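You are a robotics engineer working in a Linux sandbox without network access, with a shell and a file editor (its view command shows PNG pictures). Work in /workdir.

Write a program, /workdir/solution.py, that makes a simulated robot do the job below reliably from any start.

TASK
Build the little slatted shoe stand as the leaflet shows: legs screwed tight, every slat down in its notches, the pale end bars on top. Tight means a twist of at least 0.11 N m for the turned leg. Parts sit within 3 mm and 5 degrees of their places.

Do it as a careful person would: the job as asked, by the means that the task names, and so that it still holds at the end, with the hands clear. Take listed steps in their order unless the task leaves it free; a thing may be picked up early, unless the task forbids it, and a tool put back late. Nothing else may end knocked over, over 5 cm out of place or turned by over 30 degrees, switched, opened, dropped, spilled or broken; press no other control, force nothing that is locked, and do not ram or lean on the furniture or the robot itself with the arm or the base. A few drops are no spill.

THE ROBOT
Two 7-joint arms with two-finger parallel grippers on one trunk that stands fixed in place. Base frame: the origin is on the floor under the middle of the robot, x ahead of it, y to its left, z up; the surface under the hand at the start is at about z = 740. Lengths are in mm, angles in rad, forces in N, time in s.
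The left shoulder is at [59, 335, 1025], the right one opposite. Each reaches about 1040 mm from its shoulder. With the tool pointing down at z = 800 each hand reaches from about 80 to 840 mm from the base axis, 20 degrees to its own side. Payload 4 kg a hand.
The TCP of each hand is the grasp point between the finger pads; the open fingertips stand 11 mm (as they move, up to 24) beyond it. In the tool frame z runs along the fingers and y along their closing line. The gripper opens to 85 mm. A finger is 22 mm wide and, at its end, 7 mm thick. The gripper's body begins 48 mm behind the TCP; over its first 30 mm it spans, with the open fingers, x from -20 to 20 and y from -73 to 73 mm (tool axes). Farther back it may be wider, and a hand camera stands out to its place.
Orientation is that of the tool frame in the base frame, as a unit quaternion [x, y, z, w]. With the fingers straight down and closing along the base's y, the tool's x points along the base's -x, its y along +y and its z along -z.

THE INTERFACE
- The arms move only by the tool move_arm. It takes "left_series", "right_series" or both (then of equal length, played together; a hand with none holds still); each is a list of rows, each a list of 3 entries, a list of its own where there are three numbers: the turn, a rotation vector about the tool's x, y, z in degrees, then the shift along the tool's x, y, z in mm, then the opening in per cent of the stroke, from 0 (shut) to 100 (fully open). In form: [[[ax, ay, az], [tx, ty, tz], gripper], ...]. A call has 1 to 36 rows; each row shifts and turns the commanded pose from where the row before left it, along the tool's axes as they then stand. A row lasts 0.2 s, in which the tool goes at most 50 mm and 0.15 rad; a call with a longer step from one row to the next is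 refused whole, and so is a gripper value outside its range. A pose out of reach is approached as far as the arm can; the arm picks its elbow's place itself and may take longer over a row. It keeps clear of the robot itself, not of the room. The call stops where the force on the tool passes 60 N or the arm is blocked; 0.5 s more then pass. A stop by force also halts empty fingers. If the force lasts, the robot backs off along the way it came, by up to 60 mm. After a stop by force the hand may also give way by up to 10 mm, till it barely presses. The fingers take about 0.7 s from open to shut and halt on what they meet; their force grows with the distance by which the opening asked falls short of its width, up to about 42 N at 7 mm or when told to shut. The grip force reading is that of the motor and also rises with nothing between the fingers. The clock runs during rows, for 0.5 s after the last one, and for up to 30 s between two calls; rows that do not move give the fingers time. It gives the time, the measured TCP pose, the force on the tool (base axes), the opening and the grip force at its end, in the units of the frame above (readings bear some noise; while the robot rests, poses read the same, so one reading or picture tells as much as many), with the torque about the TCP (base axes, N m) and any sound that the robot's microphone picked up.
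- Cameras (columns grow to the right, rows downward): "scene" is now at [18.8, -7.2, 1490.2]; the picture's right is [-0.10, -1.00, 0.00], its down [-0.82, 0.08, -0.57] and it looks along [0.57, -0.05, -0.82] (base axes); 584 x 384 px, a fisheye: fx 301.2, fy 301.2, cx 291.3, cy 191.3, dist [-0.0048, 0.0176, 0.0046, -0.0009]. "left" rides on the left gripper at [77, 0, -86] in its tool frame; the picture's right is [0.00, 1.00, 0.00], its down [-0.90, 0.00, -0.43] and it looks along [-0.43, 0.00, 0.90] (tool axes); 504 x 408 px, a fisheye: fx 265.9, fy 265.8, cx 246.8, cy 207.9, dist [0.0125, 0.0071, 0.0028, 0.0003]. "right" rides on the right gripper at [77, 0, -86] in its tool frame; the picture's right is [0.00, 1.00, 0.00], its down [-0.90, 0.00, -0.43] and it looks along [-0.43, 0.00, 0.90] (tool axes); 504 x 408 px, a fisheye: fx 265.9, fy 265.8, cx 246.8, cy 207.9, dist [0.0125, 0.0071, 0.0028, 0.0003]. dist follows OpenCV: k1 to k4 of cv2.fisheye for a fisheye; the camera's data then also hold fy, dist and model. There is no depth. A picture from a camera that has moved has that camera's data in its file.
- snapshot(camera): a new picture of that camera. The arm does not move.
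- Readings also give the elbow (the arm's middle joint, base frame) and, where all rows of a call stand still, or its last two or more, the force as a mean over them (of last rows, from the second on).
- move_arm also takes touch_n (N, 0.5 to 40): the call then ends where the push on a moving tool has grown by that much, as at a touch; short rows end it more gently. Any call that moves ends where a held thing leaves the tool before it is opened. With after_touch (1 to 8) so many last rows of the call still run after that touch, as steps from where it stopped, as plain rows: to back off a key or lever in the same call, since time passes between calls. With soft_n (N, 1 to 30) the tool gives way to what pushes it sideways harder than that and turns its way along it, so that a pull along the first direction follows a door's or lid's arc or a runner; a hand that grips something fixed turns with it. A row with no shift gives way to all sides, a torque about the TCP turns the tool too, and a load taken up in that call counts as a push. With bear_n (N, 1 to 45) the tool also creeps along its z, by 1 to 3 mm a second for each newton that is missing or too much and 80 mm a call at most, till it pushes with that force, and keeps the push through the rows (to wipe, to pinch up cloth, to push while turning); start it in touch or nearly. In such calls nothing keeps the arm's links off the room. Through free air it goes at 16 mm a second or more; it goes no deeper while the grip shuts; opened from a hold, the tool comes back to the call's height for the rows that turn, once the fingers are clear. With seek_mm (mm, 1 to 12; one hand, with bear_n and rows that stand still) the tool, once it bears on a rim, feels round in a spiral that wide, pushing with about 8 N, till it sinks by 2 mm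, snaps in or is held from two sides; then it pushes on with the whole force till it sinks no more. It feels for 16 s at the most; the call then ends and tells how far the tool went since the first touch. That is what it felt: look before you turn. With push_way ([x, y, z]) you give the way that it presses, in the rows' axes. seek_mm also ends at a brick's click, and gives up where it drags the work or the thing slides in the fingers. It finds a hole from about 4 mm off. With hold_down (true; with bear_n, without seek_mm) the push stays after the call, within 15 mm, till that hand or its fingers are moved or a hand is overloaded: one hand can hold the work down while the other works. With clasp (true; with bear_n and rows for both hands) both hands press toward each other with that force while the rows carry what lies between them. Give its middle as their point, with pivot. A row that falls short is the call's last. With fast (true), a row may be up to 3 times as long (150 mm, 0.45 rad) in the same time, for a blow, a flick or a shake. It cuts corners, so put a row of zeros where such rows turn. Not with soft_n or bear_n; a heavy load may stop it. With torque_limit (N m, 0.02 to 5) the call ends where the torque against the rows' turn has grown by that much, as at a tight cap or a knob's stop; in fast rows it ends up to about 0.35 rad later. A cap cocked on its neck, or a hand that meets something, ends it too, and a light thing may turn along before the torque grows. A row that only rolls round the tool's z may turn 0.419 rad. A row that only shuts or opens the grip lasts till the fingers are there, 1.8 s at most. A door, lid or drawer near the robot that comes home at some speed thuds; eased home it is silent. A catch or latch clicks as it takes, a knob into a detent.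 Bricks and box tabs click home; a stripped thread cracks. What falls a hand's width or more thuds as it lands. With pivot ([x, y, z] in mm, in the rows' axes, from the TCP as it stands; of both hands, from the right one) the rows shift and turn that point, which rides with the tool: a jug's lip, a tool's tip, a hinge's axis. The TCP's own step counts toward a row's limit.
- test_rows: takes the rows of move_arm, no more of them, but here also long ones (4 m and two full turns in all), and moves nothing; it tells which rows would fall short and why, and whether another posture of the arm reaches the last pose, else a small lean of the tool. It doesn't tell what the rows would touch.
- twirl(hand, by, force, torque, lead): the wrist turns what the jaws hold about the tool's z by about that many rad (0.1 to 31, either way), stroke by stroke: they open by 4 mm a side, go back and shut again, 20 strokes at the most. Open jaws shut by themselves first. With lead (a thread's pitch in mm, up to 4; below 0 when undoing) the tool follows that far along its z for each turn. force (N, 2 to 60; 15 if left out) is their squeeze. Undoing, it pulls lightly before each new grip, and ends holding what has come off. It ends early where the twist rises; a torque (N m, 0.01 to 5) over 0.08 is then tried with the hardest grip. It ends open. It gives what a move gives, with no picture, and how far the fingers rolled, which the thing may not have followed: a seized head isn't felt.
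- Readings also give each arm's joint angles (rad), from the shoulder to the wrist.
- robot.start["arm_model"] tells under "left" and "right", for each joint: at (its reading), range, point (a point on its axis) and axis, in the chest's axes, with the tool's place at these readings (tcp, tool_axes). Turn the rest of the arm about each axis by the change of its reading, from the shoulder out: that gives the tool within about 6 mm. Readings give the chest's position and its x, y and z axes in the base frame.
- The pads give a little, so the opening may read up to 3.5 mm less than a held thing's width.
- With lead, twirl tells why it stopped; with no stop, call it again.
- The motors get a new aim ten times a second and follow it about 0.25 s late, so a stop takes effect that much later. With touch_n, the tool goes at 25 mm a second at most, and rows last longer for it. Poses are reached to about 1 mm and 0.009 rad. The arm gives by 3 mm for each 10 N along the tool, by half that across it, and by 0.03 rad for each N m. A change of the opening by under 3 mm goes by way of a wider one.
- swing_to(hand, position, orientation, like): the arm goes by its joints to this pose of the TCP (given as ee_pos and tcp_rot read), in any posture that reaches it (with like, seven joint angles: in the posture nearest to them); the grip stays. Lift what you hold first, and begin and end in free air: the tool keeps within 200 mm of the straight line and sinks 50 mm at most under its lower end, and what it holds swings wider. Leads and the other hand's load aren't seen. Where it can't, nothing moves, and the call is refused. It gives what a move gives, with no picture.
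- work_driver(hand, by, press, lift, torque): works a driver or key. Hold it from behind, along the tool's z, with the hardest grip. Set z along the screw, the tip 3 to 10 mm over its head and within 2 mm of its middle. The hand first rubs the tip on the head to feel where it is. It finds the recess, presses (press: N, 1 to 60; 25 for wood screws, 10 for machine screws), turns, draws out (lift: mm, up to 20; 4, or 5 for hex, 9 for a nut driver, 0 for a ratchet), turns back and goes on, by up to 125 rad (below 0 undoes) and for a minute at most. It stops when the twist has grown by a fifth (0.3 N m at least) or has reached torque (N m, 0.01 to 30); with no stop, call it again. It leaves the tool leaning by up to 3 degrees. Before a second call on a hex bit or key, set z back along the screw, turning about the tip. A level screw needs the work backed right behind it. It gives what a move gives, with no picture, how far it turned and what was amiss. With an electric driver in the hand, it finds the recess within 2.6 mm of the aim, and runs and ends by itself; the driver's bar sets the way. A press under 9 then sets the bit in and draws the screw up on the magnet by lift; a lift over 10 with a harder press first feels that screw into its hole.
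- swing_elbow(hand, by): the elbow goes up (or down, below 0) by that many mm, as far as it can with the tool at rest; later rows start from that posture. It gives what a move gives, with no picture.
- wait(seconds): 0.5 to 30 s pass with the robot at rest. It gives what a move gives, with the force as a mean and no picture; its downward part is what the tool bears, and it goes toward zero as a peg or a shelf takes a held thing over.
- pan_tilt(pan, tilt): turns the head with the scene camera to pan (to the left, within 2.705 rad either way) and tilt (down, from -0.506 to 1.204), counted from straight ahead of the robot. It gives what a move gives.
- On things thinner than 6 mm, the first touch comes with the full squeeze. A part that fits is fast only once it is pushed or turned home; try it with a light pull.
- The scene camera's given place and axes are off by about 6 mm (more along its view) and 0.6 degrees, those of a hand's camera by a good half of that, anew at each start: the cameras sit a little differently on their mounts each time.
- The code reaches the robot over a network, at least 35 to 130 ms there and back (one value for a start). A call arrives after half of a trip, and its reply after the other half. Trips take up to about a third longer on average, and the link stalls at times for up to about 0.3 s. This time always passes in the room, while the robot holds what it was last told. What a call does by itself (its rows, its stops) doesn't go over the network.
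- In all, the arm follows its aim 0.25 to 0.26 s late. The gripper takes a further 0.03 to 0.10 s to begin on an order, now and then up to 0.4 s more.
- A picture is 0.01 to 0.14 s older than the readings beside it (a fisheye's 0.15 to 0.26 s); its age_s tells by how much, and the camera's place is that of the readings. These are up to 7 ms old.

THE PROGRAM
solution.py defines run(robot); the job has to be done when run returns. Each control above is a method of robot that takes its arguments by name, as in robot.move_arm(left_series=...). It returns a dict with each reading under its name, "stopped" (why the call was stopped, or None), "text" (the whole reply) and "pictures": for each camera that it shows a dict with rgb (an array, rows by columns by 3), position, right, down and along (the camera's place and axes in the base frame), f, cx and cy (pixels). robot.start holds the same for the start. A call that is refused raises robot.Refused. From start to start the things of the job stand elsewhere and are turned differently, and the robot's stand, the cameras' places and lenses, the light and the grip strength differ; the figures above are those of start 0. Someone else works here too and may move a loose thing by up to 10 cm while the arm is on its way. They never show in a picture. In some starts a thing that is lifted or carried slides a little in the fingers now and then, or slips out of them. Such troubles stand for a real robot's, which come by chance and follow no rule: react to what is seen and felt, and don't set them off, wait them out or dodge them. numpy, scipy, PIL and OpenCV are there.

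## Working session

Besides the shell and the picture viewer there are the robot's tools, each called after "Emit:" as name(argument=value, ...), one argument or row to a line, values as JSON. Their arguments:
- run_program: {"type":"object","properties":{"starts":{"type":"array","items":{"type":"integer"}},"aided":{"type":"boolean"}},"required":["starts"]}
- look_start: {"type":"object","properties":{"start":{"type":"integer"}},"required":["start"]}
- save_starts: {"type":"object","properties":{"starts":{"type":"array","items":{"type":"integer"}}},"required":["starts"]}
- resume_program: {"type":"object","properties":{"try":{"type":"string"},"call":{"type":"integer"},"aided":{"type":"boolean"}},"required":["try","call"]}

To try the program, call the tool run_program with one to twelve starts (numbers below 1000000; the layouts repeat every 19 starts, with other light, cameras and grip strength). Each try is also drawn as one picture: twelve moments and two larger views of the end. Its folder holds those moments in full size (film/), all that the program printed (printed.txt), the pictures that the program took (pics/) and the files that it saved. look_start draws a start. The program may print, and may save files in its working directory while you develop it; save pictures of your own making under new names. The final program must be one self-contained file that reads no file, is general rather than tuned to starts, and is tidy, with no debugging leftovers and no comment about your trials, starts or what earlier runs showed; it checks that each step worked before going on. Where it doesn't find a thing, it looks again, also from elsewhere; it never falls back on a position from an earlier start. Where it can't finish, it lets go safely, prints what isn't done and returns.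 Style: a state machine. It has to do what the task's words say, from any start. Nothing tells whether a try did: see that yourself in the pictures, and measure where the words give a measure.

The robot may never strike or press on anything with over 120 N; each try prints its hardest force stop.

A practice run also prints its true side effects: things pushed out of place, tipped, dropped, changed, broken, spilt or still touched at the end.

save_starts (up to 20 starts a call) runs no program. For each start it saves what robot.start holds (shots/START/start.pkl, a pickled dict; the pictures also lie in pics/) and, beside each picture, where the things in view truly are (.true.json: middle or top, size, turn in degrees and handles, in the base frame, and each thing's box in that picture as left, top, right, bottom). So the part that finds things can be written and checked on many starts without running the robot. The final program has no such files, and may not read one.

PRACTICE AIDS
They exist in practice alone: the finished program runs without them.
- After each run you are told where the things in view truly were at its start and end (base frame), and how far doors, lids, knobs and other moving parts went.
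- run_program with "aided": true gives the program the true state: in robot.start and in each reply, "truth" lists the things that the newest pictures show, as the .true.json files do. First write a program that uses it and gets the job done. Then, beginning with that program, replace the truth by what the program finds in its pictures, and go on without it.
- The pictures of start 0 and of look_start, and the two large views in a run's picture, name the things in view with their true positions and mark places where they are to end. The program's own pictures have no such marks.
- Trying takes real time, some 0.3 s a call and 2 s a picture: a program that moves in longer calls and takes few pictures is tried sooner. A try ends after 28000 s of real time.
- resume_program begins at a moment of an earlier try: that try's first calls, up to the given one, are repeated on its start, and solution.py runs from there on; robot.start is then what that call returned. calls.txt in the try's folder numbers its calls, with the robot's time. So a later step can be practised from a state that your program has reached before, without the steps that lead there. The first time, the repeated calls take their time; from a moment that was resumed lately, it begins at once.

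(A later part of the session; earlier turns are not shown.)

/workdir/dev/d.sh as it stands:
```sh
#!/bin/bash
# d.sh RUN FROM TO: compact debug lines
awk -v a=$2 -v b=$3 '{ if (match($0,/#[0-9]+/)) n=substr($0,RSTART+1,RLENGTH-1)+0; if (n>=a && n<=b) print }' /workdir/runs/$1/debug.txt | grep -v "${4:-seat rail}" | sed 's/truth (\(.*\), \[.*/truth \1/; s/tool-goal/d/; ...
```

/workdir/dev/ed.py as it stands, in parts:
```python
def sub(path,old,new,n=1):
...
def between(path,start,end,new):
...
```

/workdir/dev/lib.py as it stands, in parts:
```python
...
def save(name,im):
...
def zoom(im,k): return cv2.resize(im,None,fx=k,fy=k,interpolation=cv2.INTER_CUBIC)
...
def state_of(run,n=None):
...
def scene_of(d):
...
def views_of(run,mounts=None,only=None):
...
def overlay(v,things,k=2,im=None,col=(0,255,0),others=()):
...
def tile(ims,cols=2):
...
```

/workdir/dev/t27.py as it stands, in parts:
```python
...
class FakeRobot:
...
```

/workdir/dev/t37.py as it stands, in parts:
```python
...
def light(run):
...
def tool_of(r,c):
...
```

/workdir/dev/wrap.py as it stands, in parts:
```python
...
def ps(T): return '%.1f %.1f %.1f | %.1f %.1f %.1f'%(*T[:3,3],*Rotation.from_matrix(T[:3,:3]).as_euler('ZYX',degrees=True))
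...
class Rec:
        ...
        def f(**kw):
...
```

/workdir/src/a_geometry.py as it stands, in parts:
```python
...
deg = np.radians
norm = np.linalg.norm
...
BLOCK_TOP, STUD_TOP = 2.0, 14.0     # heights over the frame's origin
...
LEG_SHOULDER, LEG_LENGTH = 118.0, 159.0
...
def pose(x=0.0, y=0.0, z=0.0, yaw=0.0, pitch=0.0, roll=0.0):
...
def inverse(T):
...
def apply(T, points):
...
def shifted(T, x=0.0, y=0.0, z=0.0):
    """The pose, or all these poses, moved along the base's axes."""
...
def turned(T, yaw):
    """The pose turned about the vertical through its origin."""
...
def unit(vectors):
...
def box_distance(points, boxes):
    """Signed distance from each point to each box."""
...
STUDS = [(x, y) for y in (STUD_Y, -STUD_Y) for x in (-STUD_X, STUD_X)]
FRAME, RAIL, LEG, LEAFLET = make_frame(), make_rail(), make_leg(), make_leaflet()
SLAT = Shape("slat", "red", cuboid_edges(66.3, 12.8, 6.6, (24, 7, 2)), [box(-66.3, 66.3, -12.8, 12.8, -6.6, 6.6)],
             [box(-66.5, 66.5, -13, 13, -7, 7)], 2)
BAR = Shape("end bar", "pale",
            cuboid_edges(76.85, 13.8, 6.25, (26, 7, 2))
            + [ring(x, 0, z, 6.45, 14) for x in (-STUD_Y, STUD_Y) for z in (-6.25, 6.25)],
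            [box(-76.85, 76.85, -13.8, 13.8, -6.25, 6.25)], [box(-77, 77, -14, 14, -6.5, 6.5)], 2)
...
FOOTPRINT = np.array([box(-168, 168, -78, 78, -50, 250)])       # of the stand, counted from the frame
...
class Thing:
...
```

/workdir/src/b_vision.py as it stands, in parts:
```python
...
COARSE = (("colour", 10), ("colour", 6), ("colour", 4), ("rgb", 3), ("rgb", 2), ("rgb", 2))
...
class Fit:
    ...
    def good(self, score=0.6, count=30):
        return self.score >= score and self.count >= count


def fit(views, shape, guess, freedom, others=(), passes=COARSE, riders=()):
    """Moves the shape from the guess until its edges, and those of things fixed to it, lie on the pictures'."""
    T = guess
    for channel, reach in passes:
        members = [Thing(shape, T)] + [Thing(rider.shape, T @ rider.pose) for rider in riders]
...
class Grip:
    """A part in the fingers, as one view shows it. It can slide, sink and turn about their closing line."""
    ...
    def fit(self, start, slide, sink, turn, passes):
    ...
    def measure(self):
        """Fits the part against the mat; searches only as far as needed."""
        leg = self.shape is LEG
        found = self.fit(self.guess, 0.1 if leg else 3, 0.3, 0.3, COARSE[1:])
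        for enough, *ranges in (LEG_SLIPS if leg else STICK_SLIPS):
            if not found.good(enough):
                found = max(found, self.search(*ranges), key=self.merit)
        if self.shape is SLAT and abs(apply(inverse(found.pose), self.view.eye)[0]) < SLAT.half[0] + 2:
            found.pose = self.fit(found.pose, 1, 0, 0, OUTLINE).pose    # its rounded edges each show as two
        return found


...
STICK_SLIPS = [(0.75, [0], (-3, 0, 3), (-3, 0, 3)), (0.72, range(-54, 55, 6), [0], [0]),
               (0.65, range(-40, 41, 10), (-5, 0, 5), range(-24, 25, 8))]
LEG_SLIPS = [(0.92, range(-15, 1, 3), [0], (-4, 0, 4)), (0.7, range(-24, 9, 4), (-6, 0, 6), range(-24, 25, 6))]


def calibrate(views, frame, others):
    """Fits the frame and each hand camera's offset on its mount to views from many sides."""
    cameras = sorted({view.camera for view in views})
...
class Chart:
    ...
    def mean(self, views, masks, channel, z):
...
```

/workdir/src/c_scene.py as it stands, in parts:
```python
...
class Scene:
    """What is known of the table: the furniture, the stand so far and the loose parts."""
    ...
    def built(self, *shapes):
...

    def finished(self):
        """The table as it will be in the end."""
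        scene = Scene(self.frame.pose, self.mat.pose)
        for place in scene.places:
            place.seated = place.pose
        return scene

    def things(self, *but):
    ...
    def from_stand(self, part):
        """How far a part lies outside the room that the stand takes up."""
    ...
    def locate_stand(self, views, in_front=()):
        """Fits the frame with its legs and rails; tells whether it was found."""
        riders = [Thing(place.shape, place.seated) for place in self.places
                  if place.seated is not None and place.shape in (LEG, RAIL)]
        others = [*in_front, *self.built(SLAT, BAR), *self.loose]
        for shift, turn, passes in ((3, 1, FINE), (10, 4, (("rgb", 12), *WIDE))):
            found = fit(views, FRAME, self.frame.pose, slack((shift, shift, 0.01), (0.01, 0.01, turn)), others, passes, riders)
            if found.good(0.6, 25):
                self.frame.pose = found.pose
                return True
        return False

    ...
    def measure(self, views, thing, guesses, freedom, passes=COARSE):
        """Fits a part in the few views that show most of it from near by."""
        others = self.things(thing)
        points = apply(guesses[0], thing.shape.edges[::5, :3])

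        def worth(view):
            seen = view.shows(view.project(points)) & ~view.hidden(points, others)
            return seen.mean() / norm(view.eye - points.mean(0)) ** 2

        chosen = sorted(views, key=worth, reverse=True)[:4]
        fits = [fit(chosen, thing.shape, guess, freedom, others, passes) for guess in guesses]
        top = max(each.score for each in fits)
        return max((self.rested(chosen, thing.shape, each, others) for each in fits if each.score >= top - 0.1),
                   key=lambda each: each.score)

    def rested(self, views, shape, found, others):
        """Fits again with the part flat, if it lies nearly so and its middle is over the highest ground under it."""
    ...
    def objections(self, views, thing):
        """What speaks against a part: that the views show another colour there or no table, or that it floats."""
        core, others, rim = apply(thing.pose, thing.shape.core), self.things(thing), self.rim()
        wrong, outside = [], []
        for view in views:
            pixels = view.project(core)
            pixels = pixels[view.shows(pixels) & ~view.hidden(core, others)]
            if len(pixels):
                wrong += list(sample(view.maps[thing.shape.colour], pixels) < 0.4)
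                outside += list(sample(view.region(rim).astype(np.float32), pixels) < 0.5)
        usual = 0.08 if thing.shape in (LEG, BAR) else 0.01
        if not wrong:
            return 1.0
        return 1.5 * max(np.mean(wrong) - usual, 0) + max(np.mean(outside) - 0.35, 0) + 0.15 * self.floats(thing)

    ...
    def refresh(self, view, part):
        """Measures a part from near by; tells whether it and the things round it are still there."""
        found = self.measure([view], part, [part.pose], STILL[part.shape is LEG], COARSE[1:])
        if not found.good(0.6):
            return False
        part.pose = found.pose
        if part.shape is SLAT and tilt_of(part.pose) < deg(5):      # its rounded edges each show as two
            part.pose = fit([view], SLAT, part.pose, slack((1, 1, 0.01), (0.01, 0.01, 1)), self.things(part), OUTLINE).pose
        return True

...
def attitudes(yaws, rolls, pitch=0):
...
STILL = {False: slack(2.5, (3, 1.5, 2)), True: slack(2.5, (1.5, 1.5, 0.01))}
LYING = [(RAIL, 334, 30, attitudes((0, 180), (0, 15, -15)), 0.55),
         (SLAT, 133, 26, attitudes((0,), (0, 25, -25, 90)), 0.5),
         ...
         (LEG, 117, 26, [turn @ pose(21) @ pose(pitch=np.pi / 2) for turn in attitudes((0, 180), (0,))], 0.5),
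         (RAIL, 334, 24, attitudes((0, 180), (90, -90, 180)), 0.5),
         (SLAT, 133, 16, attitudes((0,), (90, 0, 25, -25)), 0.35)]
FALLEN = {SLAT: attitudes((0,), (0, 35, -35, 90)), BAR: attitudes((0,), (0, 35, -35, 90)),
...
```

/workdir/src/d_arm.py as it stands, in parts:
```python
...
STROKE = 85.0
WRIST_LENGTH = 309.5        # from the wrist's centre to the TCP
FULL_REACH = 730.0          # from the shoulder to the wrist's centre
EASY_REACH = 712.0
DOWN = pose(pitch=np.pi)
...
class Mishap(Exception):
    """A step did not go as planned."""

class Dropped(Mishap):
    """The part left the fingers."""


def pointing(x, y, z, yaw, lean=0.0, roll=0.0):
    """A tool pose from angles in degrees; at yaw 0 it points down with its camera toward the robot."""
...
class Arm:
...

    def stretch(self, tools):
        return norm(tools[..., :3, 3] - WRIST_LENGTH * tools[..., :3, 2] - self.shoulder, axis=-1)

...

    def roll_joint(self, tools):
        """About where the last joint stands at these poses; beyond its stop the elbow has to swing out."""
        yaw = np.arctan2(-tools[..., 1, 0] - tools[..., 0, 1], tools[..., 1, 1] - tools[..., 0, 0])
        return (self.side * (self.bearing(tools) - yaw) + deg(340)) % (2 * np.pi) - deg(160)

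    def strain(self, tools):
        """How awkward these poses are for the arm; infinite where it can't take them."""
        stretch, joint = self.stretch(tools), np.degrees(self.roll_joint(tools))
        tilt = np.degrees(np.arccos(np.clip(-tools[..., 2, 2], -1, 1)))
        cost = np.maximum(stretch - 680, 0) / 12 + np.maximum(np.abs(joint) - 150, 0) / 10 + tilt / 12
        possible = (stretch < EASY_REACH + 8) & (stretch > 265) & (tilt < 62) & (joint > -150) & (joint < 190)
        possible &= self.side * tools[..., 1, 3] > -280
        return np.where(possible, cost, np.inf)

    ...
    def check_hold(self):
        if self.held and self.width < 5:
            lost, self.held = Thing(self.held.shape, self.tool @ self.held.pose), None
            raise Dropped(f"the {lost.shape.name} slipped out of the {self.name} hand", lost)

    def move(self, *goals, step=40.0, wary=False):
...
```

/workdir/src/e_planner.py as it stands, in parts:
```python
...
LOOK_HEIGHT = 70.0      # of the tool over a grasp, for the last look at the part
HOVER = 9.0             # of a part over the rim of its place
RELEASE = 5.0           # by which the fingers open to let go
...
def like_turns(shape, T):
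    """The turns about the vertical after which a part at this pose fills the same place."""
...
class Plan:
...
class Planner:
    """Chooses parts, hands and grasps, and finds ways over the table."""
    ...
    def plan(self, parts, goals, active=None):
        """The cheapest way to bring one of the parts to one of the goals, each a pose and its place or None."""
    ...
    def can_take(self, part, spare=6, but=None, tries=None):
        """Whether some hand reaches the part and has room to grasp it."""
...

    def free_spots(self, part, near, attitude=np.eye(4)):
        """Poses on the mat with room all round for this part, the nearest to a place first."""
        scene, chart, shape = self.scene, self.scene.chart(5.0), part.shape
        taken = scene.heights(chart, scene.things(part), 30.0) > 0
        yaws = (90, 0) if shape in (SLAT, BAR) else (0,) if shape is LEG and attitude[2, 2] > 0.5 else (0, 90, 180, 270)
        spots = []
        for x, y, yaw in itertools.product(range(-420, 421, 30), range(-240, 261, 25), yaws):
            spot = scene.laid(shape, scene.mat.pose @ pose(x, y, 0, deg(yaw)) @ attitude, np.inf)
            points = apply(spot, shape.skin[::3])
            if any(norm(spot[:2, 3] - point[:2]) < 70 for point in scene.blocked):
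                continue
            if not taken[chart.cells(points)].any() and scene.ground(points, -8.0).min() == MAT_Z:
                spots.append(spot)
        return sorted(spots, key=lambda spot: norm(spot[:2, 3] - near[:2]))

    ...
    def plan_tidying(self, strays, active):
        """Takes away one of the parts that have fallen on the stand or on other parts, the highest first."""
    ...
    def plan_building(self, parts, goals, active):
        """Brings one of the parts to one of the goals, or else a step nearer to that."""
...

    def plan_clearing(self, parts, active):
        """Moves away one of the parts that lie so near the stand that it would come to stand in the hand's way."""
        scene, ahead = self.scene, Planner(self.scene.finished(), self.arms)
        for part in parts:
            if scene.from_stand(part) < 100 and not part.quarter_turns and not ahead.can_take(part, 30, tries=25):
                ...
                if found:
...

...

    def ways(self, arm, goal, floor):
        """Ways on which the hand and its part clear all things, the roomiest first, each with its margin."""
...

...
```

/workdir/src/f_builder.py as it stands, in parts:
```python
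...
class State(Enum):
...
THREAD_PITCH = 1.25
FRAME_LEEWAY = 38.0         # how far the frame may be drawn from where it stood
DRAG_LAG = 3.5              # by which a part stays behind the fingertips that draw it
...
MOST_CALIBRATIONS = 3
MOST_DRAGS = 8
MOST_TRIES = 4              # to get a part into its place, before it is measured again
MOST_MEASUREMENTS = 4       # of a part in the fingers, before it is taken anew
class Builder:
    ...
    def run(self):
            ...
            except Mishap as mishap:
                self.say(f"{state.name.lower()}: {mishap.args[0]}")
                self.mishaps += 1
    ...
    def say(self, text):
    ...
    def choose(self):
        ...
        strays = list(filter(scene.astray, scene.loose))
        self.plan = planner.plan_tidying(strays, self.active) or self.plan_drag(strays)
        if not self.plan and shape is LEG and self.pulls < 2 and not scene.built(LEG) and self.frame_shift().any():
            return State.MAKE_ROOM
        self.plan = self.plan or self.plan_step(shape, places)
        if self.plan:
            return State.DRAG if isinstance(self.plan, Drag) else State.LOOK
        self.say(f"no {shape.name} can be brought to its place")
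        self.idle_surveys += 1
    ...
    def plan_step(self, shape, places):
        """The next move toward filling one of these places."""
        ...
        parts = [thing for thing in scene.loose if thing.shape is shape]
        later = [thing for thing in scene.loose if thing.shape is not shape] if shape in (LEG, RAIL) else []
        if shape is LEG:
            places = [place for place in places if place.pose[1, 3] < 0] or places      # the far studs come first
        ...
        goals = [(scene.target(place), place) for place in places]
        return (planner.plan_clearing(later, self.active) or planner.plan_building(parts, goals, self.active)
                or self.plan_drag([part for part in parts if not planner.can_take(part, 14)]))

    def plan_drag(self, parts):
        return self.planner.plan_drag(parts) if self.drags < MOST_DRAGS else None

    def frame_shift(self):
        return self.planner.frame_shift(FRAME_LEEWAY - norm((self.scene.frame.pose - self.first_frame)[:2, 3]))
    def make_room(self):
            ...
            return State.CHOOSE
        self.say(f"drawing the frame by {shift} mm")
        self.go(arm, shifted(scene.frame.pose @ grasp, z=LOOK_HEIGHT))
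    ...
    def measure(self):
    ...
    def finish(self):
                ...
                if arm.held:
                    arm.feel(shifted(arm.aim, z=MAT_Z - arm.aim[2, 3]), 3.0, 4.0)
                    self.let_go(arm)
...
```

```bash
cd /workdir/dev; OMP_NUM_THREADS=1 timeout 500 python t36.py 024 2>&1 | tail -20 | cut -c1-250; grep -E "^>>" ../runs/024_start{36,39,79,140}/debug.txt | grep -v " is in" | cut -c1-150
```

```text
            R 1.7 0.5 0.4 0.3 MA MA 1.3 0.8 SC SU SU 
            legs 
24_start140 L 0.4 0.2 0.7 0.7 0.7 0.0 SC 0.5 0.5 SC 0.2 SC 0.3 0.2 0.5 1.3 
            R 0.4 0.2 SC 0.2 1.2 1.5 0.3 0.7 0.3 
            legs 
024_start24 L 0.2 0.1 1.6 0.9 SU 0.6 SC 1.6 1.1 SC 0.8 SU 0.6 SC SU SU 
            R 0.3 1.0 1.1 0.9 1.1 SC 
            legs 
024_start35 L 0.3 1.4 SC 1.2 SU 1.1 0.8 0.2 SC 1.0 
            R 1.2 1.3 0.4 1.6 MA MA 1.2 1.1 0.8 SU 1.4 SU 1.3 SC 0.8 SC 0.6 1.5 
            legs 
024_start36 L 0.8 0.6 0.6 MA SU MA 0.1 SC 0.7 0.5 1.0 SC 0.4 1.3 SC 1.0 0.6 0.2 0.4 0.2 
            R 0.5 0.4 0.4 0.2 SC 0.3 SU SU SU SU 0.6 0.0 1.1 0.3 
            legs 
024_start39 L 1.0 0.5 1.1 0.1 0.6 0.9 0.6 SC 0.6 SC 0.2 SC 0.9 SC 0.3 SU 0.7 1.2 0.5 1.0 0.9 
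            R 1.1 1.2 0.6 0.4 
            legs 
024_start79 L 0.4 1.2 SU 0.8 SC 1.3 1.2 SC 0.4 SC 1.3 0.7 1.0 
            R 1.0 0.2 0.7 0.6 0.7 0.7 SC 0.5 1.0 0.8 1.0 0.5 0.1 0.9 
            legs 
../runs/024_start36/debug.txt:>> #92 loose: 11 x slat, 4 x leg, 2 x rail, 2 x end bar
../runs/024_start36/debug.txt:>> #183 drawing the frame by [-24. -12.] mm
../runs/024_start36/debug.txt:>> #186 make_room: the frame isn't where it was
../runs/024_start36/debug.txt:>> #211 loose: 6 x slat, 4 x leg, 2 x rail, 2 x end bar
../runs/024_start36/debug.txt:>> #211 drawing the frame by [-24. -12.] mm
../runs/024_start36/debug.txt:>> #236 a end bar is set down to be taken anew
../runs/024_start36/debug.txt:>> #270 a leg is set down to be taken anew
../runs/024_start36/debug.txt:>> #309 a leg is set down to be taken anew
../runs/024_start36/debug.txt:>> #342 a leg is set down to be taken anew
../runs/024_start36/debug.txt:>> #382 look: the rail isn't where it was
../runs/024_start36/debug.txt:>> #383 survey: the right arm: out of reach
../runs/024_start36/debug.txt:>> #384 survey: the right arm: out of reach
../runs/024_start36/debug.txt:>> #385 survey: the right arm: out of reach
../runs/024_start36/debug.txt:>> #410 loose: 6 x slat, 0 x leg, 1 x rail, 2 x end bar
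../runs/024_start36/debug.txt:>> #587 the shoe stand is built
../runs/024_start39/debug.txt:>> #51 loose: 11 x slat, 4 x leg, 2 x rail, 2 x end bar
../runs/024_start39/debug.txt:>> #154 a end bar is set down to be taken anew
../runs/024_start39/debug.txt:>> #353 verify: upper slat 6 doesn't sit in its place
../runs/024_start39/debug.txt:>> #380 loose: 3 x slat, 0 x leg, 0 x rail, 2 x end bar
../runs/024_start39/debug.txt:>> #487 the shoe stand is built
../runs/024_start79/debug.txt:>> #49 loose: 11 x slat, 4 x leg, 2 x rail, 2 x end bar
../runs/024_start79/debug.txt:>> #73 grasp: the fingers met something on the way down
../runs/024_start79/debug.txt:>> #98 loose: 10 x slat, 4 x leg, 2 x rail, 2 x end bar
../runs/024_start79/debug.txt:>> #183 a end bar is set down to be taken anew
../runs/024_start79/debug.txt:>> #217 a leg is set down to be taken anew
../runs/024_start79/debug.txt:>> #473 the shoe stand is built
../runs/024_start140/debug.txt:>> #49 loose: 11 x slat, 4 x leg, 2 x rail, 2 x end bar
../runs/024_start140/debug.txt:>> #157 a end bar is set down to be taken anew
../runs/024_start140/debug.txt:>> #195 a leg is set down to be taken anew
../runs/024_start140/debug.txt:>> #458 the shoe stand is built
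```

```bash
cd /workdir/dev; cat > t42.py <<'E'
from t29 import *
run='024_start35'; d=state_of(run,445); vs=views_of(run,d['mounts'],[447,453])[0]; s=scene_of(d)
v=vs[453]
def held(x): return Thing(RAIL,DOWN@pose(x,0.6,-14.2,0,deg(9.4),0))
ims=[]
for x in (-0.5,-46.4):
    g=Grip(v,held(x)); f=g.fit(g.guess,3,.3,.3,COARSE[1:]); print(x,f.score,f.count)
    ims.append(overlay(v,[Thing(RAIL,f.pose)],1.5))
run='024_start36'; d=state_of(run,380); v=views_of(run,d['mounts'],[382])[0][382]; s=scene_of(d)
ims.append(overlay(v,[t for t in s.loose if t.shape is RAIL],1.5)); ims.append(zoom(v.rgb,1.5))
save('m.png',tile(ims,2))
E
OMP_NUM_THREADS=1 timeout 300 python t42.py
```

```text
-0.5 0.22086581584067366 82
-46.4 0.8309206405136081 89
```

View /workdir/view/m.png

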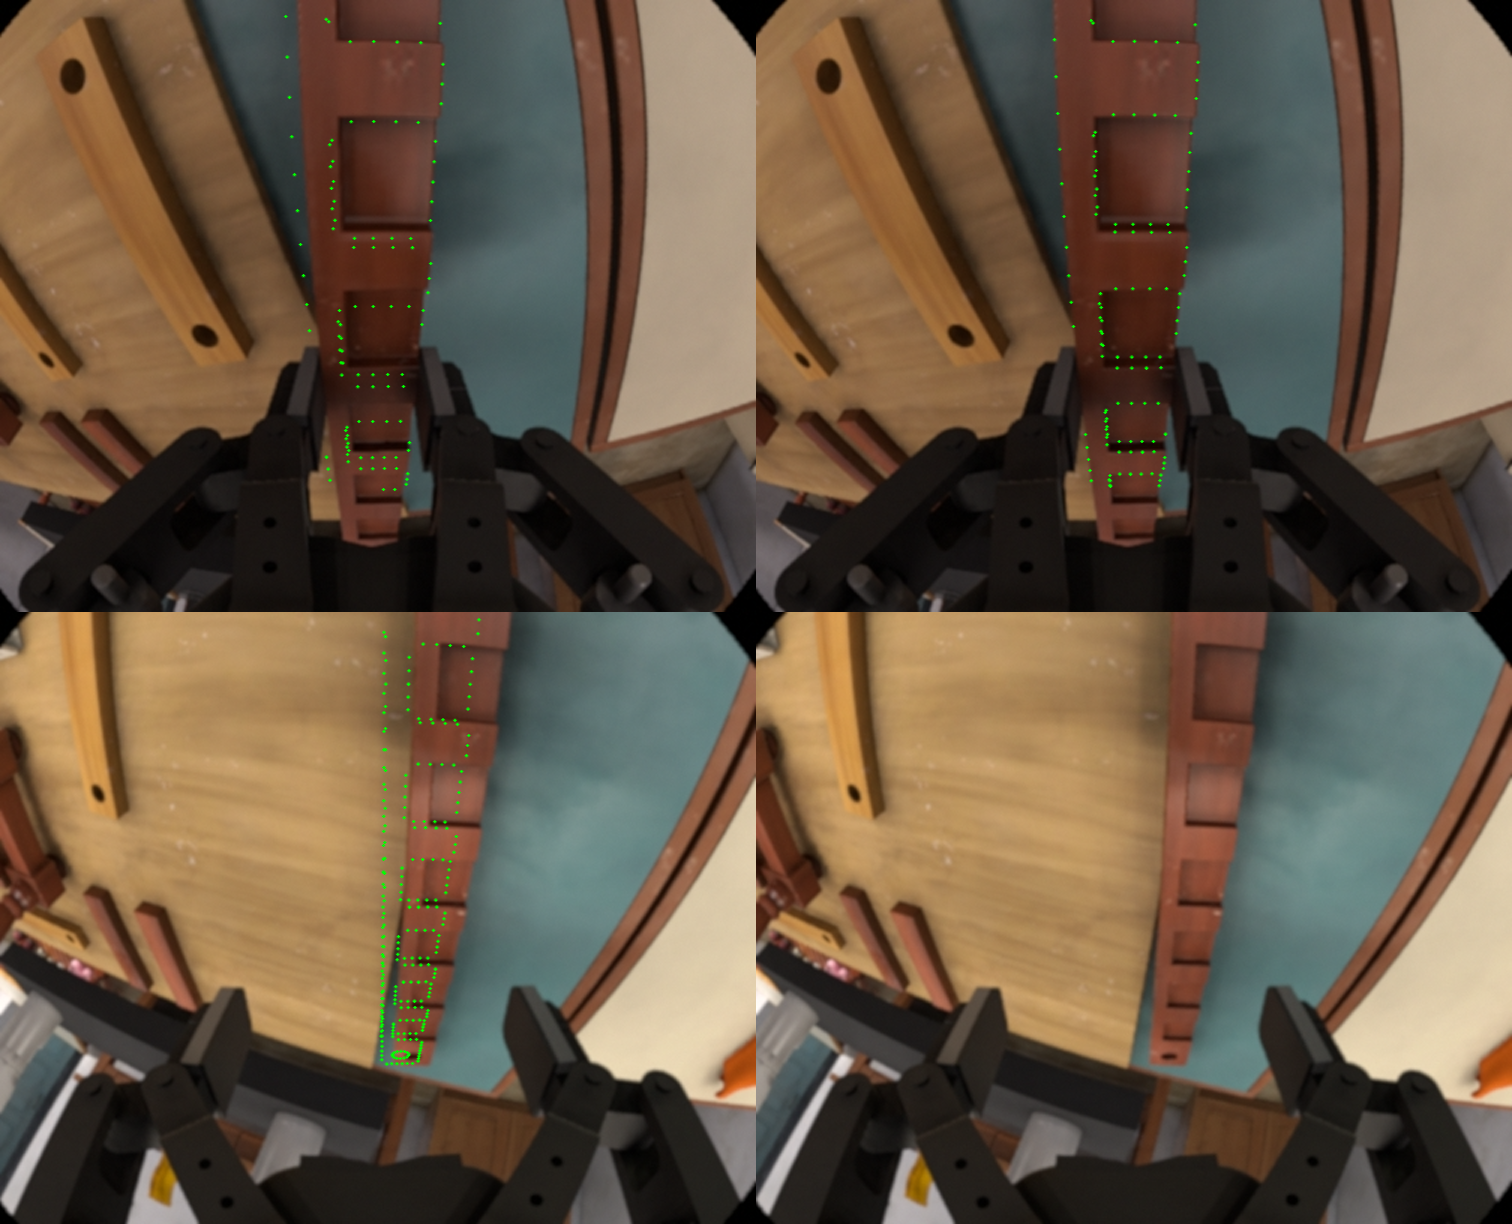

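```bash
cd /workdir/dev; cat > t43.py <<'E'
from t37 import *
from t27 import FakeRobot
log=light('024_start36'); m=log[0][2]['arm_model']['right']; print(np.array(m['range'])); P=np.array(m['point']); print(norm(P[3]-P[1]),norm(P[5]-P[3]))
def bend(arm,T):
    way=T[:3,3]-WRIST_LENGTH*T[:3,2]-arm.shoulder; d=norm(way); L1,L2=421,314
    b=np.arccos(np.clip((L2**2+d*d-L1**2)/(2*L2*d),-1,1)); el=np.arcsin(way[2]/d)-b
    f=np.r_[np.cos(el)*unit(way[:2]),np.sin(el)]
    return np.arccos(f@T[:3,2])
out=[]
for run in ['024_start36','024_start35','024_start130','018_start17']:
    log=light(run); b=Builder(FakeRobot(log[0][2])); last=dict(log[0][2])
    for k,(n,kw,r) in enumerate(log):
        last.update(r)
        for arm in b.arms:
            if n=='move_arm' and arm.name+'_series' in kw:
                T=tool_of(last,arm.name); out.append((last[arm.name+'_joint angles'][5],bend(arm,T),arm.stretch(T),last[arm.name+'_joint angles'][3]))
                if 'out of reach' in r['text']: print(run,k,np.array(out[-1]),ps(T@DOWN))
o=np.array(out); e=o[:,0]-o[:,1]; hi=o[:,1]>1.6
print(len(o),hi.sum(),e[hi].mean(),e[hi].std(),e[hi].max(),e[hi].min(), o[:,0].max(), o[:,2].max(), o[:,3].min())
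E
OMP_NUM_THREADS=1 timeout 500 python t43.py; grep -h "out of reach" ../runs/0{16,17,18,19,20,21,22,23,24}*/debug.txt | grep -o "joint [0-9] at its end\|row [0-9]*: [a-z ]*;" | sed 's/row [0-9]*//' | sort | uniq -c
```

```text
[[-3.05  3.05]
 [-2.2   2.2 ]
 [-3.05  3.05]
 [ 0.03  2.53]
 [-3.05  3.05]
 [-2.04  2.04]
 [-3.05  3.05]]
420.7699371390499 314.45109317666555
024_start36 383 [  2.05   2.04 722.15   0.34] 627.8 -438.2 961.9 | -170.2 -16.7 -15.5
024_start36 384 [  2.05   2.03 719.65   0.38] 622.2 -437.0 979.0 | -170.3 -16.2 -15.2
024_start36 385 [  2.05   2.03 719.21   0.39] 621.4 -438.8 996.8 | -171.3 -14.8 -15.0
1140 95 0.016352605581662925 0.024000742810860547 0.10325148746602686 -0.0466089686747444 2.051 738.4470542598098 0.028
      3 joint 6 at its endgrep: ../runs/019*/debug.txt: No such file or directory
grep: ../runs/020*/debug.txt: No such file or directory
grep: ../runs/021*/debug.txt: No such file or directory
grep: ../runs/022*/debug.txt: No such file or directory
grep: ../runs/023*/debug.txt: No such file or directory
```

```bash
cd /workdir; cat dev/ed.py; bash dev/d.sh 024_start36 183 186 | cut -c1-200;  bash dev/d.sh 024_start39 340 354 | cut -c1-200; bash dev/d.sh 024_start79 67 74 | cut -c1-200
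```

```text
def sub(path,old,new,n=1):
    path='/workdir/src/'+{'a':'a_geometry','b':'b_vision','c':'c_scene','d':'d_arm','e':'e_planner','f':'f_builder'}.get(path,path)+'.py'
    s=open(path).read(); assert s.count(old)>=1,(path,old); assert n==0 or s.count(old)==n,(path,old,s.count(old)); open(path,'w').write(s.replace(old,new))
def between(path,start,end,new):
    path='/workdir/src/'+{'a':'a_geometry','b':'b_vision','c':'c_scene','d':'d_arm','e':'e_planner','f':'f_builder'}.get(path,path)+'.py'
    s=open(path).read(); a=s.index(start); b=s.index(end,a+1) if end else len(s); open(path,'w').write(s[:a]+new+s[b:])
 #183 fit frame 0.91 n325 665.9 35.4 787 | 89.7 -0 -0 moved 1.65 -0.33 -0.00 | 0.00 0.00 -0.12
 #183 fit slat 0.85 n66 665.6 35.4 790.3 | 179.4 -0.6 -0 moved 0.30 -0.08 1.29 | -0.02 -0.57 -0.35
 seat lower slat 3 True 0.30 -0.08 1.29 | -0.02 -0.57 -0.35
>> #183 lower slat 3 is in
== #183 t=397 real=525 choose 
== #183 t=397 real=525 make_room 
>> #183 drawing the frame by [-24. -12.] mm
 #186 fit frame 0.57 n245 666.1 35.3 787 | 89.8 -0 -0 moved -0.03 -0.16 0.00 | -0.00 -0.00 0.12
 #186 fit frame 0.58 n244 666.1 35.4 787 | 89.8 -0 -0 moved -0.00 -0.14 0.00 | -0.00 -0.00 0.14
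>> #186 make_room: the frame isn't where it was
== #186 t=408 real=531 recover 
== #186 t=408 real=531 survey 
 #340 feel False d [ 0.18 -0.29 0.9 ] rot [ 0.1 -0.13 -0.06] F [0.8 0.1 0.4] T [ 0. -0.03 -0.01] z 776.9 stretch 312 q7 24/16
== #342 t=1040 real=1167 measure 
 #343 measure 0.94 -11.5 0.1 -20.5 | -0 0.1 -0 change 0.37 0.07 0.33 | 0.00 -0.03 -0.03 mid [370.45 402.54 786.53] truth [371, 403, 786], -103
== #343 t=1040 real=1167 insert 
 #345 as_before 0.82 -11.5 0 -20.5 | -0 0.1 -0 change -0.41 0.11 0.18 | 0.00 -0.43 -0.11 mid [513.1 197.89 944.93] truth [514, 198, 945], -96
 #345 fit frame 0.74 n346 504.7 90 787 | 84.5 0 -0 moved 0.29 -0.04 0.00 | 0.00 0.00 -0.01
 #345 fit rail 0.93 n80 443.3 94.3 918.4 | -95.5 -0.1 -0.1 moved 1.21 -0.46 0.43 | -0.10 -0.05 -0.06
 #345 fit rail 0.79 n95 564.6 83.8 918.5 | 84.8 -0 -0 moved 0.52 -0.28 0.52 | 0.01 -0.03 0.19
 #347 feel True d [-0.01 0.58 6.06] rot [-0.27 0.13 0.14] F [-0.6 -0.1 1.1] T [-0.02 -0.02 -0.03] z 955.9 stretch 527 q7 -28/-31
 #349 feel True d [-0.39 0.91 5.41] rot [ 0.22 -0.02 0.21] F [-0.2 2.3 0.1] T [ 0.05 -0.05 -0.04] z 952 stretch 518 q7 -14/-22
== #349 t=1057 real=1188 verify 
 #353 fit frame 0.87 n539 504.4 90 787 | 84.8 0 -0 moved -0.03 0.32 -0.00 | -0.00 0.00 0.27
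 #353 fit slat 0.95 n64 512 198.6 928.3 | 175 -1.1 -0.1 moved 1.37 0.21 -2.66 | -0.13 -1.13 -0.30
 seat upper slat 6 False 2.16 1.28 -2.66 | -0.14 -1.15 0.21
>> #353 verify: upper slat 6 doesn't sit in its place
== #353 t=1061 real=1192 recover 
== #353 t=1061 real=1192 survey 
 #67 fit frame 0.90 n474 566.6 -17.7 787 | 89.8 -0 -0 moved -0.52 -0.95 -0.00 | -0.00 -0.00 -0.10
 #67 fit slat 0.93 n64 566.2 32.3 788.6 | 180 -1.1 0.1 moved 0.57 0.04 -0.34 | 0.06 -1.13 0.20
 seat lower slat 4 True 0.57 0.04 -0.34 | 0.06 -1.13 0.20
>> #67 lower slat 4 is in
== #67 t=151 real=285 choose 
== #67 t=151 real=286 look left slat -> lower slat 1 part 387.6 -94 756 | 0.1 -0 0 grasp -12 -0 20 | 180 -0 0 open 48
 #69 fit slat 0.94 n73 388.5 -93.7 755 | 0.1 0.5 -0.2 moved 0.87 0.29 -0.95 | -0.18 0.51 -0.05
 #69 fit slat 0.92 n73 388.5 -93.7 756 | 0.1 -0 -0 moved 0.06 -0.02 -0.00 | -0.00 -0.00 0.02
 #69 fit slat 0.92 n73 388.3 -93.9 756 | -0.1 -0 -0 moved -0.21 -0.25 -0.00 | -0.00 -0.00 -0.17
== #69 t=155 real=289 grasp 
 #72 feel True d [ 0.08 -1.18 8.2 ] rot [-0.23 -0. 0.05] F [-0.5 -0.5 -0.1] T [ 0.02 -0.01 0.03] z 784.2 stretch 538 q7 -46/-63
>> #73 grasp: the fingers met something on the way down
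== #73 t=163 real=295 recover 
== #73 t=163 real=295 survey 
```

```bash
cd /workdir; cp -r src src_ctx7; cd dev; python - <<'E'
from ed import *
# vision
sub('b','''        return self.score >= score and self.count >= count
''','''        return self.score >= score and self.count >= count

    @property
    def weight(self):
        """Of the evidence; unlike the score, it doesn't favour a pose for showing few edges."""
        return (self.score - 0.35) * self.count
''')
sub('b','''        leg = self.shape is LEG
        found = self.fit(self.guess, 0.1 if leg else 3, 0.3, 0.3, COARSE[1:])
        for enough, *ranges in (LEG_SLIPS if leg else STICK_SLIPS):
''','''        found = self.fit(self.guess, 0.1 if self.shape is LEG else 3, 0.3, 0.3, COARSE[1:])
        for enough, *ranges in SLIPS[self.shape]:
''')
sub('b','''LEG_SLIPS = [(0.92, range(-15, 1, 3), [0], (-4, 0, 4)), (0.7, range(-24, 9, 4), (-6, 0, 6), range(-24, 25, 6))]
''','''LEG_SLIPS = [(0.92, range(-15, 1, 3), [0], (-4, 0, 4)), (0.7, range(-24, 9, 4), (-6, 0, 6), range(-24, 25, 6))]
RAIL_SLIPS = [STICK_SLIPS[0], (0.72, range(-18, 19, 3), [0], [0]),      # further along, its notches repeat
              (0.65, range(-16, 17, 8), (-5, 0, 5), range(-24, 25, 4))]
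SLIPS = {SLAT: STICK_SLIPS, BAR: STICK_SLIPS, LEG: LEG_SLIPS, RAIL: RAIL_SLIPS}
''')
# scene
sub('c','''    def finished(self):
        """The table as it will be in the end."""
        scene = Scene(self.frame.pose, self.mat.pose)
''','''    def finished(self, shift):
        """The table as it will be in the end, if the frame is drawn by this shift."""
        scene = Scene(shifted(self.frame.pose, *shift), self.mat.pose)
''')
sub('c','''            if found.good(0.6, 25):
                self.frame.pose''','''            if found.good(0.6, 25) or found.good(0.5, 150):
                self.frame.pose''')
sub('c','''        top = max(each.score for each in fits)
        return max((self.rested(chosen, thing.shape, each, others) for each in fits if each.score >= top - 0.1),
                   key=lambda each: each.score)
''','''        fits = sorted(fits, key=lambda each: each.weight)[-3:]
        return max((self.rested(chosen, thing.shape, each, others) for each in fits), key=lambda each: each.weight)
''')
sub('c','''max(np.mean(outside) - 0.35, 0) + 0.15''','''0.3 * max(np.mean(outside) - 0.35, 0) + 0.15''')
sub('c','''        found = self.measure([view], part, [part.pose], STILL[part.shape is LEG], COARSE[1:])
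''','''        turns = attitudes((0, 180), (0, 180)) if part.shape is RAIL else [np.eye(4)]
        found = self.measure([view], part, [part.pose @ turn for turn in turns], STILL[part.shape is LEG], COARSE[1:])
''')
sub('c','''LYING = [(RAIL, 334, 30, attitudes((0, 180), (0, 15, -15)), 0.55),''','''LYING = [(RAIL, 334, 28, attitudes((0, 180), (0, 15, -15, 90, -90, 180)), 0.5),''')
sub('c','''         (RAIL, 334, 24, attitudes((0, 180), (90, -90, 180)), 0.5),
''','')
# arm
sub('d','''WRIST_LENGTH = 309.5        # from the wrist's centre to the TCP
''','''UPPER_ARM, FOREARM = 421.0, 314.0
WRIST_LENGTH = 309.5        # from the wrist's centre to the TCP
WRIST_BEND = 2.0            # at its stop
''')
between('d','    def stretch(self, tools):','    def roll_joint(','''    def wrist(self, tools):
        """The way from the shoulder to the wrist's centre."""
        return tools[..., :3, 3] - WRIST_LENGTH * tools[..., :3, 2] - self.shoulder

    def stretch(self, tools):
        """How far the arm reaches out. A wrist bent to its stop counts as the full reach."""
        way = self.wrist(tools)
        length = norm(way, axis=-1)
        cosine = (FOREARM ** 2 + length ** 2 - UPPER_ARM ** 2) / (2 * FOREARM * length)
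        rise = np.arcsin(way[..., 2] / length) - np.arccos(np.clip(cosine, -1, 1))      # of the forearm
        outward = (unit(way[..., :2]) * tools[..., :2, 2]).sum(-1)
        bend = np.arccos(np.clip(np.cos(rise) * outward + np.sin(rise) * tools[..., 2, 2], -1, 1))
        return np.maximum(length, FULL_REACH + 300 * (bend - WRIST_BEND))

    def bearing(self, tools):
        """About which way the forearm points, seen from above."""
        way = self.wrist(tools)
        return np.arctan2(way[..., 1], way[..., 0]) - self.side * deg(10)

''')
sub('d','''        possible = (stretch < EASY_REACH + 8) & (stretch > 265) & (tilt < 62) & (joint > -150) & (joint < 190)
        possible &= self.side * tools[..., 1, 3] > -280
''','''        possible = (stretch < EASY_REACH + 8) & (tilt < 62) & (joint > -150) & (joint < 190)
        possible &= (norm(self.wrist(tools), axis=-1) > 265) & (self.side * tools[..., 1, 3] > -280)
''')
sub('d','''

class Dropped(Mishap):
    """The part left the fingers."""
''','')
sub('d','''            lost, self.held = Thing(self.held.shape, self.tool @ self.held.pose), None
            raise Dropped(f"the {lost.shape.name} slipped out of the {self.name} hand", lost)
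''','''            lost, self.held = self.held, None
            raise Mishap(f"the {lost.shape.name} slipped out of the {self.name} hand")
''')
# planner
sub('e','''    def free_spots(self, part, near, attitude=np.eye(4)):''','''    def free_spots(self, part, near, attitude=np.eye(4), room=30.0):''')
sub('e','''scene.things(part), 30.0) > 0''','''scene.things(part), room) > 0''')
between('e','    def plan_clearing(','    def plan_drag(','''    def plan_clearing(self, shape, shift, active):
        """Moves a part out of the frame's way, or from where the stand would come to hem it in before its turn."""
        scene, ahead = self.scene, Planner(self.scene.finished(shift), self.arms)

        def in_way(part, room):
            distance = ahead.scene.from_stand(part)
            return (distance < min(room, scene.from_stand(part) - 1)
                    or distance < 100 and part.shape is not shape and not ahead.can_take(part, 30, tries=25))

        for part in scene.loose:
            if not (part.quarter_turns or part.toppled) and part.failures < 3 and in_way(part, 8):
                spots = (spot for spot in self.free_spots(part, part.middle) if not in_way(Thing(part.shape, spot), 40))
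                found = self.plan([part], [(spot, None) for spot in itertools.islice(spots, 8)], active)
                if found:
                    return found
        return None

    def plan_put_away(self, arm, failures):
        """Finds a free spot for the part that the hand holds, however it holds it."""
        part, grasp = Thing(arm.held.shape, arm.tool @ arm.held.pose, failures), inverse(arm.held.pose)
        untilted = Thing(part.shape, DOWN @ arm.held.pose).attitude
        for attitude, room in itertools.product((np.eye(4), untilted), (30.0, 15.0, 5.0)):
            for spot in self.free_spots(part, part.middle, attitude, room):
                tools = {turn: turned(spot, turn) @ grasp for turn in like_turns(part.shape, spot)}
                strains = {turn: arm.strain(shifted(tool, z=HOVER)) for turn, tool in tools.items()}
                turn = min(strains, key=strains.get)
                if strains[turn] < np.inf and self.gap(tools[turn], arm.width + RELEASE) > 0:
                    return Plan(arm, part, grasp, arm.width + RELEASE, spot, turn, None)
        return None

''')
between('e','    def frame_shift(','    def ways(','''    def stud_stretches(self, shift):
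        """How far the nearer arm has to reach for each leg, if the frame is drawn by this shift."""
        frame = shifted(self.scene.frame.pose, *shift)
        tools = np.array([frame @ pose(x, y, BLOCK_TOP + LEG_SHOULDER + 25) @ DOWN for x, y in STUDS])
        return np.min([arm.stretch(tools) for arm in self.arms], axis=0)

    def frame_shift(self, leeway, obstacles):
        """The least shift of the frame that brings all studs within easy reach, as far as there is room."""
        frame = self.scene.frame.pose
        points = np.vstack([thing.skin for thing in (self.scene.leaflet, *obstacles)])
        points = points[box_distance(apply(inverse(frame), points), FOOTPRINT)[:, 0] < leeway + 10]

        def gap(shift):
            return box_distance(apply(inverse(shifted(frame, *shift)), points), FOOTPRINT).min(initial=np.inf)

        def cost(shift):
            return max(self.stud_stretches(shift).max() - (EASY_REACH - 4), 0) + 0.01 * norm(shift) + 2 * shift.any()

        least = min(gap((0, 0)), 8.0)
        shifts = np.array(list(itertools.product(range(-40, 1, 4), range(-40, 41, 4))), float)
        return min((shift for shift in shifts if norm(shift) <= max(leeway, 0) and min(gap(shift), gap(shift / 2)) >= least),
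                   key=cost)

    def frame_grasp(self):
        """The hand and its grasp for drawing the frame, if possible at the end with the farthest stud; or None."""
        frame, end = self.scene.frame, STUDS[self.stud_stretches((0, 0)).argmax()][0]
        options = []
        for arm, x, yaw in itertools.product(self.arms, (end, -end), (-90, 90)):
            grasp = pose(x, 0, -13, deg(yaw)) @ DOWN @ pose(z=-24)
            cost = arm.strain(shifted(frame.pose @ grasp, z=LOOK_HEIGHT)) + 50 * (x != end)
            if cost < np.inf and self.gap(frame.pose @ grasp, 38, frame) > 2:
                options.append((cost, (arm, grasp)))
        return min(options, key=lambda option: option[0], default=(0, None))[1]

''')
# builder
between('f','''        self.plan = planner.plan_tidying(strays''','''        if self.plan:
            return State.DRAG''','''        self.plan = planner.plan_tidying(strays, self.active) or self.plan_drag(strays)
        if not self.plan and shape in (LEG, RAIL):
            self.plan = planner.plan_clearing(shape, self.frame_shift(()), self.active)
            if not self.plan and self.frame_shift(scene.loose).any() and planner.frame_grasp():
                return State.MAKE_ROOM
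        self.plan = self.plan or self.plan_step(shape, places)
''')
sub('f','''        later = [thing for thing in scene.loose if thing.shape is not shape] if shape in (LEG, RAIL) else []
''','')
sub('f','''        return (planner.plan_clearing(later, self.active) or planner.plan_building(parts, goals, self.active)
''','''        return (planner.plan_building(parts, goals, self.active)
''')
between('f','    def frame_shift(self):','''        self.say(f"drawing the frame''','''    def frame_shift(self, obstacles):
        """By how much the frame is to be drawn nearer; that is done before the first leg goes on."""
        if self.pulls >= MOST_PULLS or self.scene.built(LEG):
            return np.zeros(2)
        return self.planner.frame_shift(FRAME_LEEWAY - norm((self.scene.frame.pose - self.first_frame)[:2, 3]), obstacles)

    def make_room(self):
        scene, shift, (arm, grasp) = self.scene, self.frame_shift(self.scene.loose), self.planner.frame_grasp()
        self.pulls += 1
''')
sub('f','''FRAME_LEEWAY = 38.0 ''','''FRAME_LEEWAY = 41.0 ''')
sub('f','''MOST_DRAGS = 8
''','''MOST_PULLS = 4              # at the frame
MOST_DRAGS = 8
''')
sub('f','''arm.aim[2, 3]), 3.0, 4.0)''','''arm.aim[2, 3]), 6.0, 4.0)''')
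sub('f','''{mishap.args[0]}''','''{mishap}''',0)
E
cat t11.py
```

```text
from lib import *
import lib
# offline: plan the whole job on the detected scenes
class FakeRobot:
    Refused=Exception
    def __init__(s,start): s.start=start
for i in map(int,sys.argv[1:]):
    rs=[r for r in sorted(glob.glob(f'/workdir/runs/0[1-9][0-9]_start{i}')) if glob.glob(r+'/state_*')]
    if rs:
        d=pickle.load(open(sorted(glob.glob(rs[-1]+'/state_*'))[0],'rb')); F,M,L=d['frame'],d['mat'],[(n,p) for n,p,_ in d['loose']]
    else:
        try: F,m=pickle.load(open(f'cal{i}.pkl','rb')); M,L=pickle.load(open(f'sc{i}.pkl','rb')); F[2,3]=787
        except FileNotFoundError: print('start',i,'none'); continue
    b=Builder(FakeRobot(pickle.load(open(f'/workdir/shots/{i}/start.pkl','rb'))))
    b.scene=s=Scene(F,M); b.planner=Planner(s,b.arms); sh={x.name:x for x in PARTS}; s.loose=[Thing(sh[n],p) for n,p in L]; b.first_frame=F.copy()
    print('start',i)
    for k in range(40):
        t0=time.time(); st=b.choose(); dt=time.time()-t0
        if st is State.MAKE_ROOM: sh_=b.frame_shift(); print('  shift',sh_); s.frame.pose=shifted(s.frame.pose,*sh_); b.pulls+=1; continue
        if st is not State.LOOK: print(st); break
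        p=b.plan; a=p.arm; b.active=a; pick=p.part.pose@p.grasp; put=turned(p.target,p.turn)@p.grasp
        a.aim=shifted(pick,z=30); a.held=Thing(p.part.shape,inverse(p.grasp)); s.loose.remove(p.part); a.opening=0
        b.link.readings[a.name+'_joint angles']=[0]*6+[a.roll_joint(a.aim)]; b.link.readings[a.name+'_width']=26
        t0=time.time()
        try: r=b.planner.route(a,shifted(put,z=HOVER+(p.place.depth if p.place else 0))); rs='n%d zmax %.0f'%(len(r),max(x[2,3] for x in r))
        except Mishap as e: rs='NO ROUTE'
        print('  %-5s %-13s from %4.0f %4.0f g %s op %2.0f st %3.0f %3.0f q7 %4.0f %4.0f %s  %.1fs %.1fs'%(a.name,p.place.name if p.place else '@%.0f,%.0f'%tuple(p.target[:2,3]),*p.part.pose[:2,3],ps(p.grasp@DOWN),p.opening,a.stretch(pick),a.stretch(put),np.degrees(a.roll_joint(pick)),np.degrees(a.roll_joint(put)),rs,dt,time.time()-t0))
        a.held=None
        if p.place: p.place.seated=p.place.pose
        else: s.loose.append(Thing(p.part.shape,s.laid(p.part.shape,pose(*p.target[:3,3],yaw_of(p.target)))))
```

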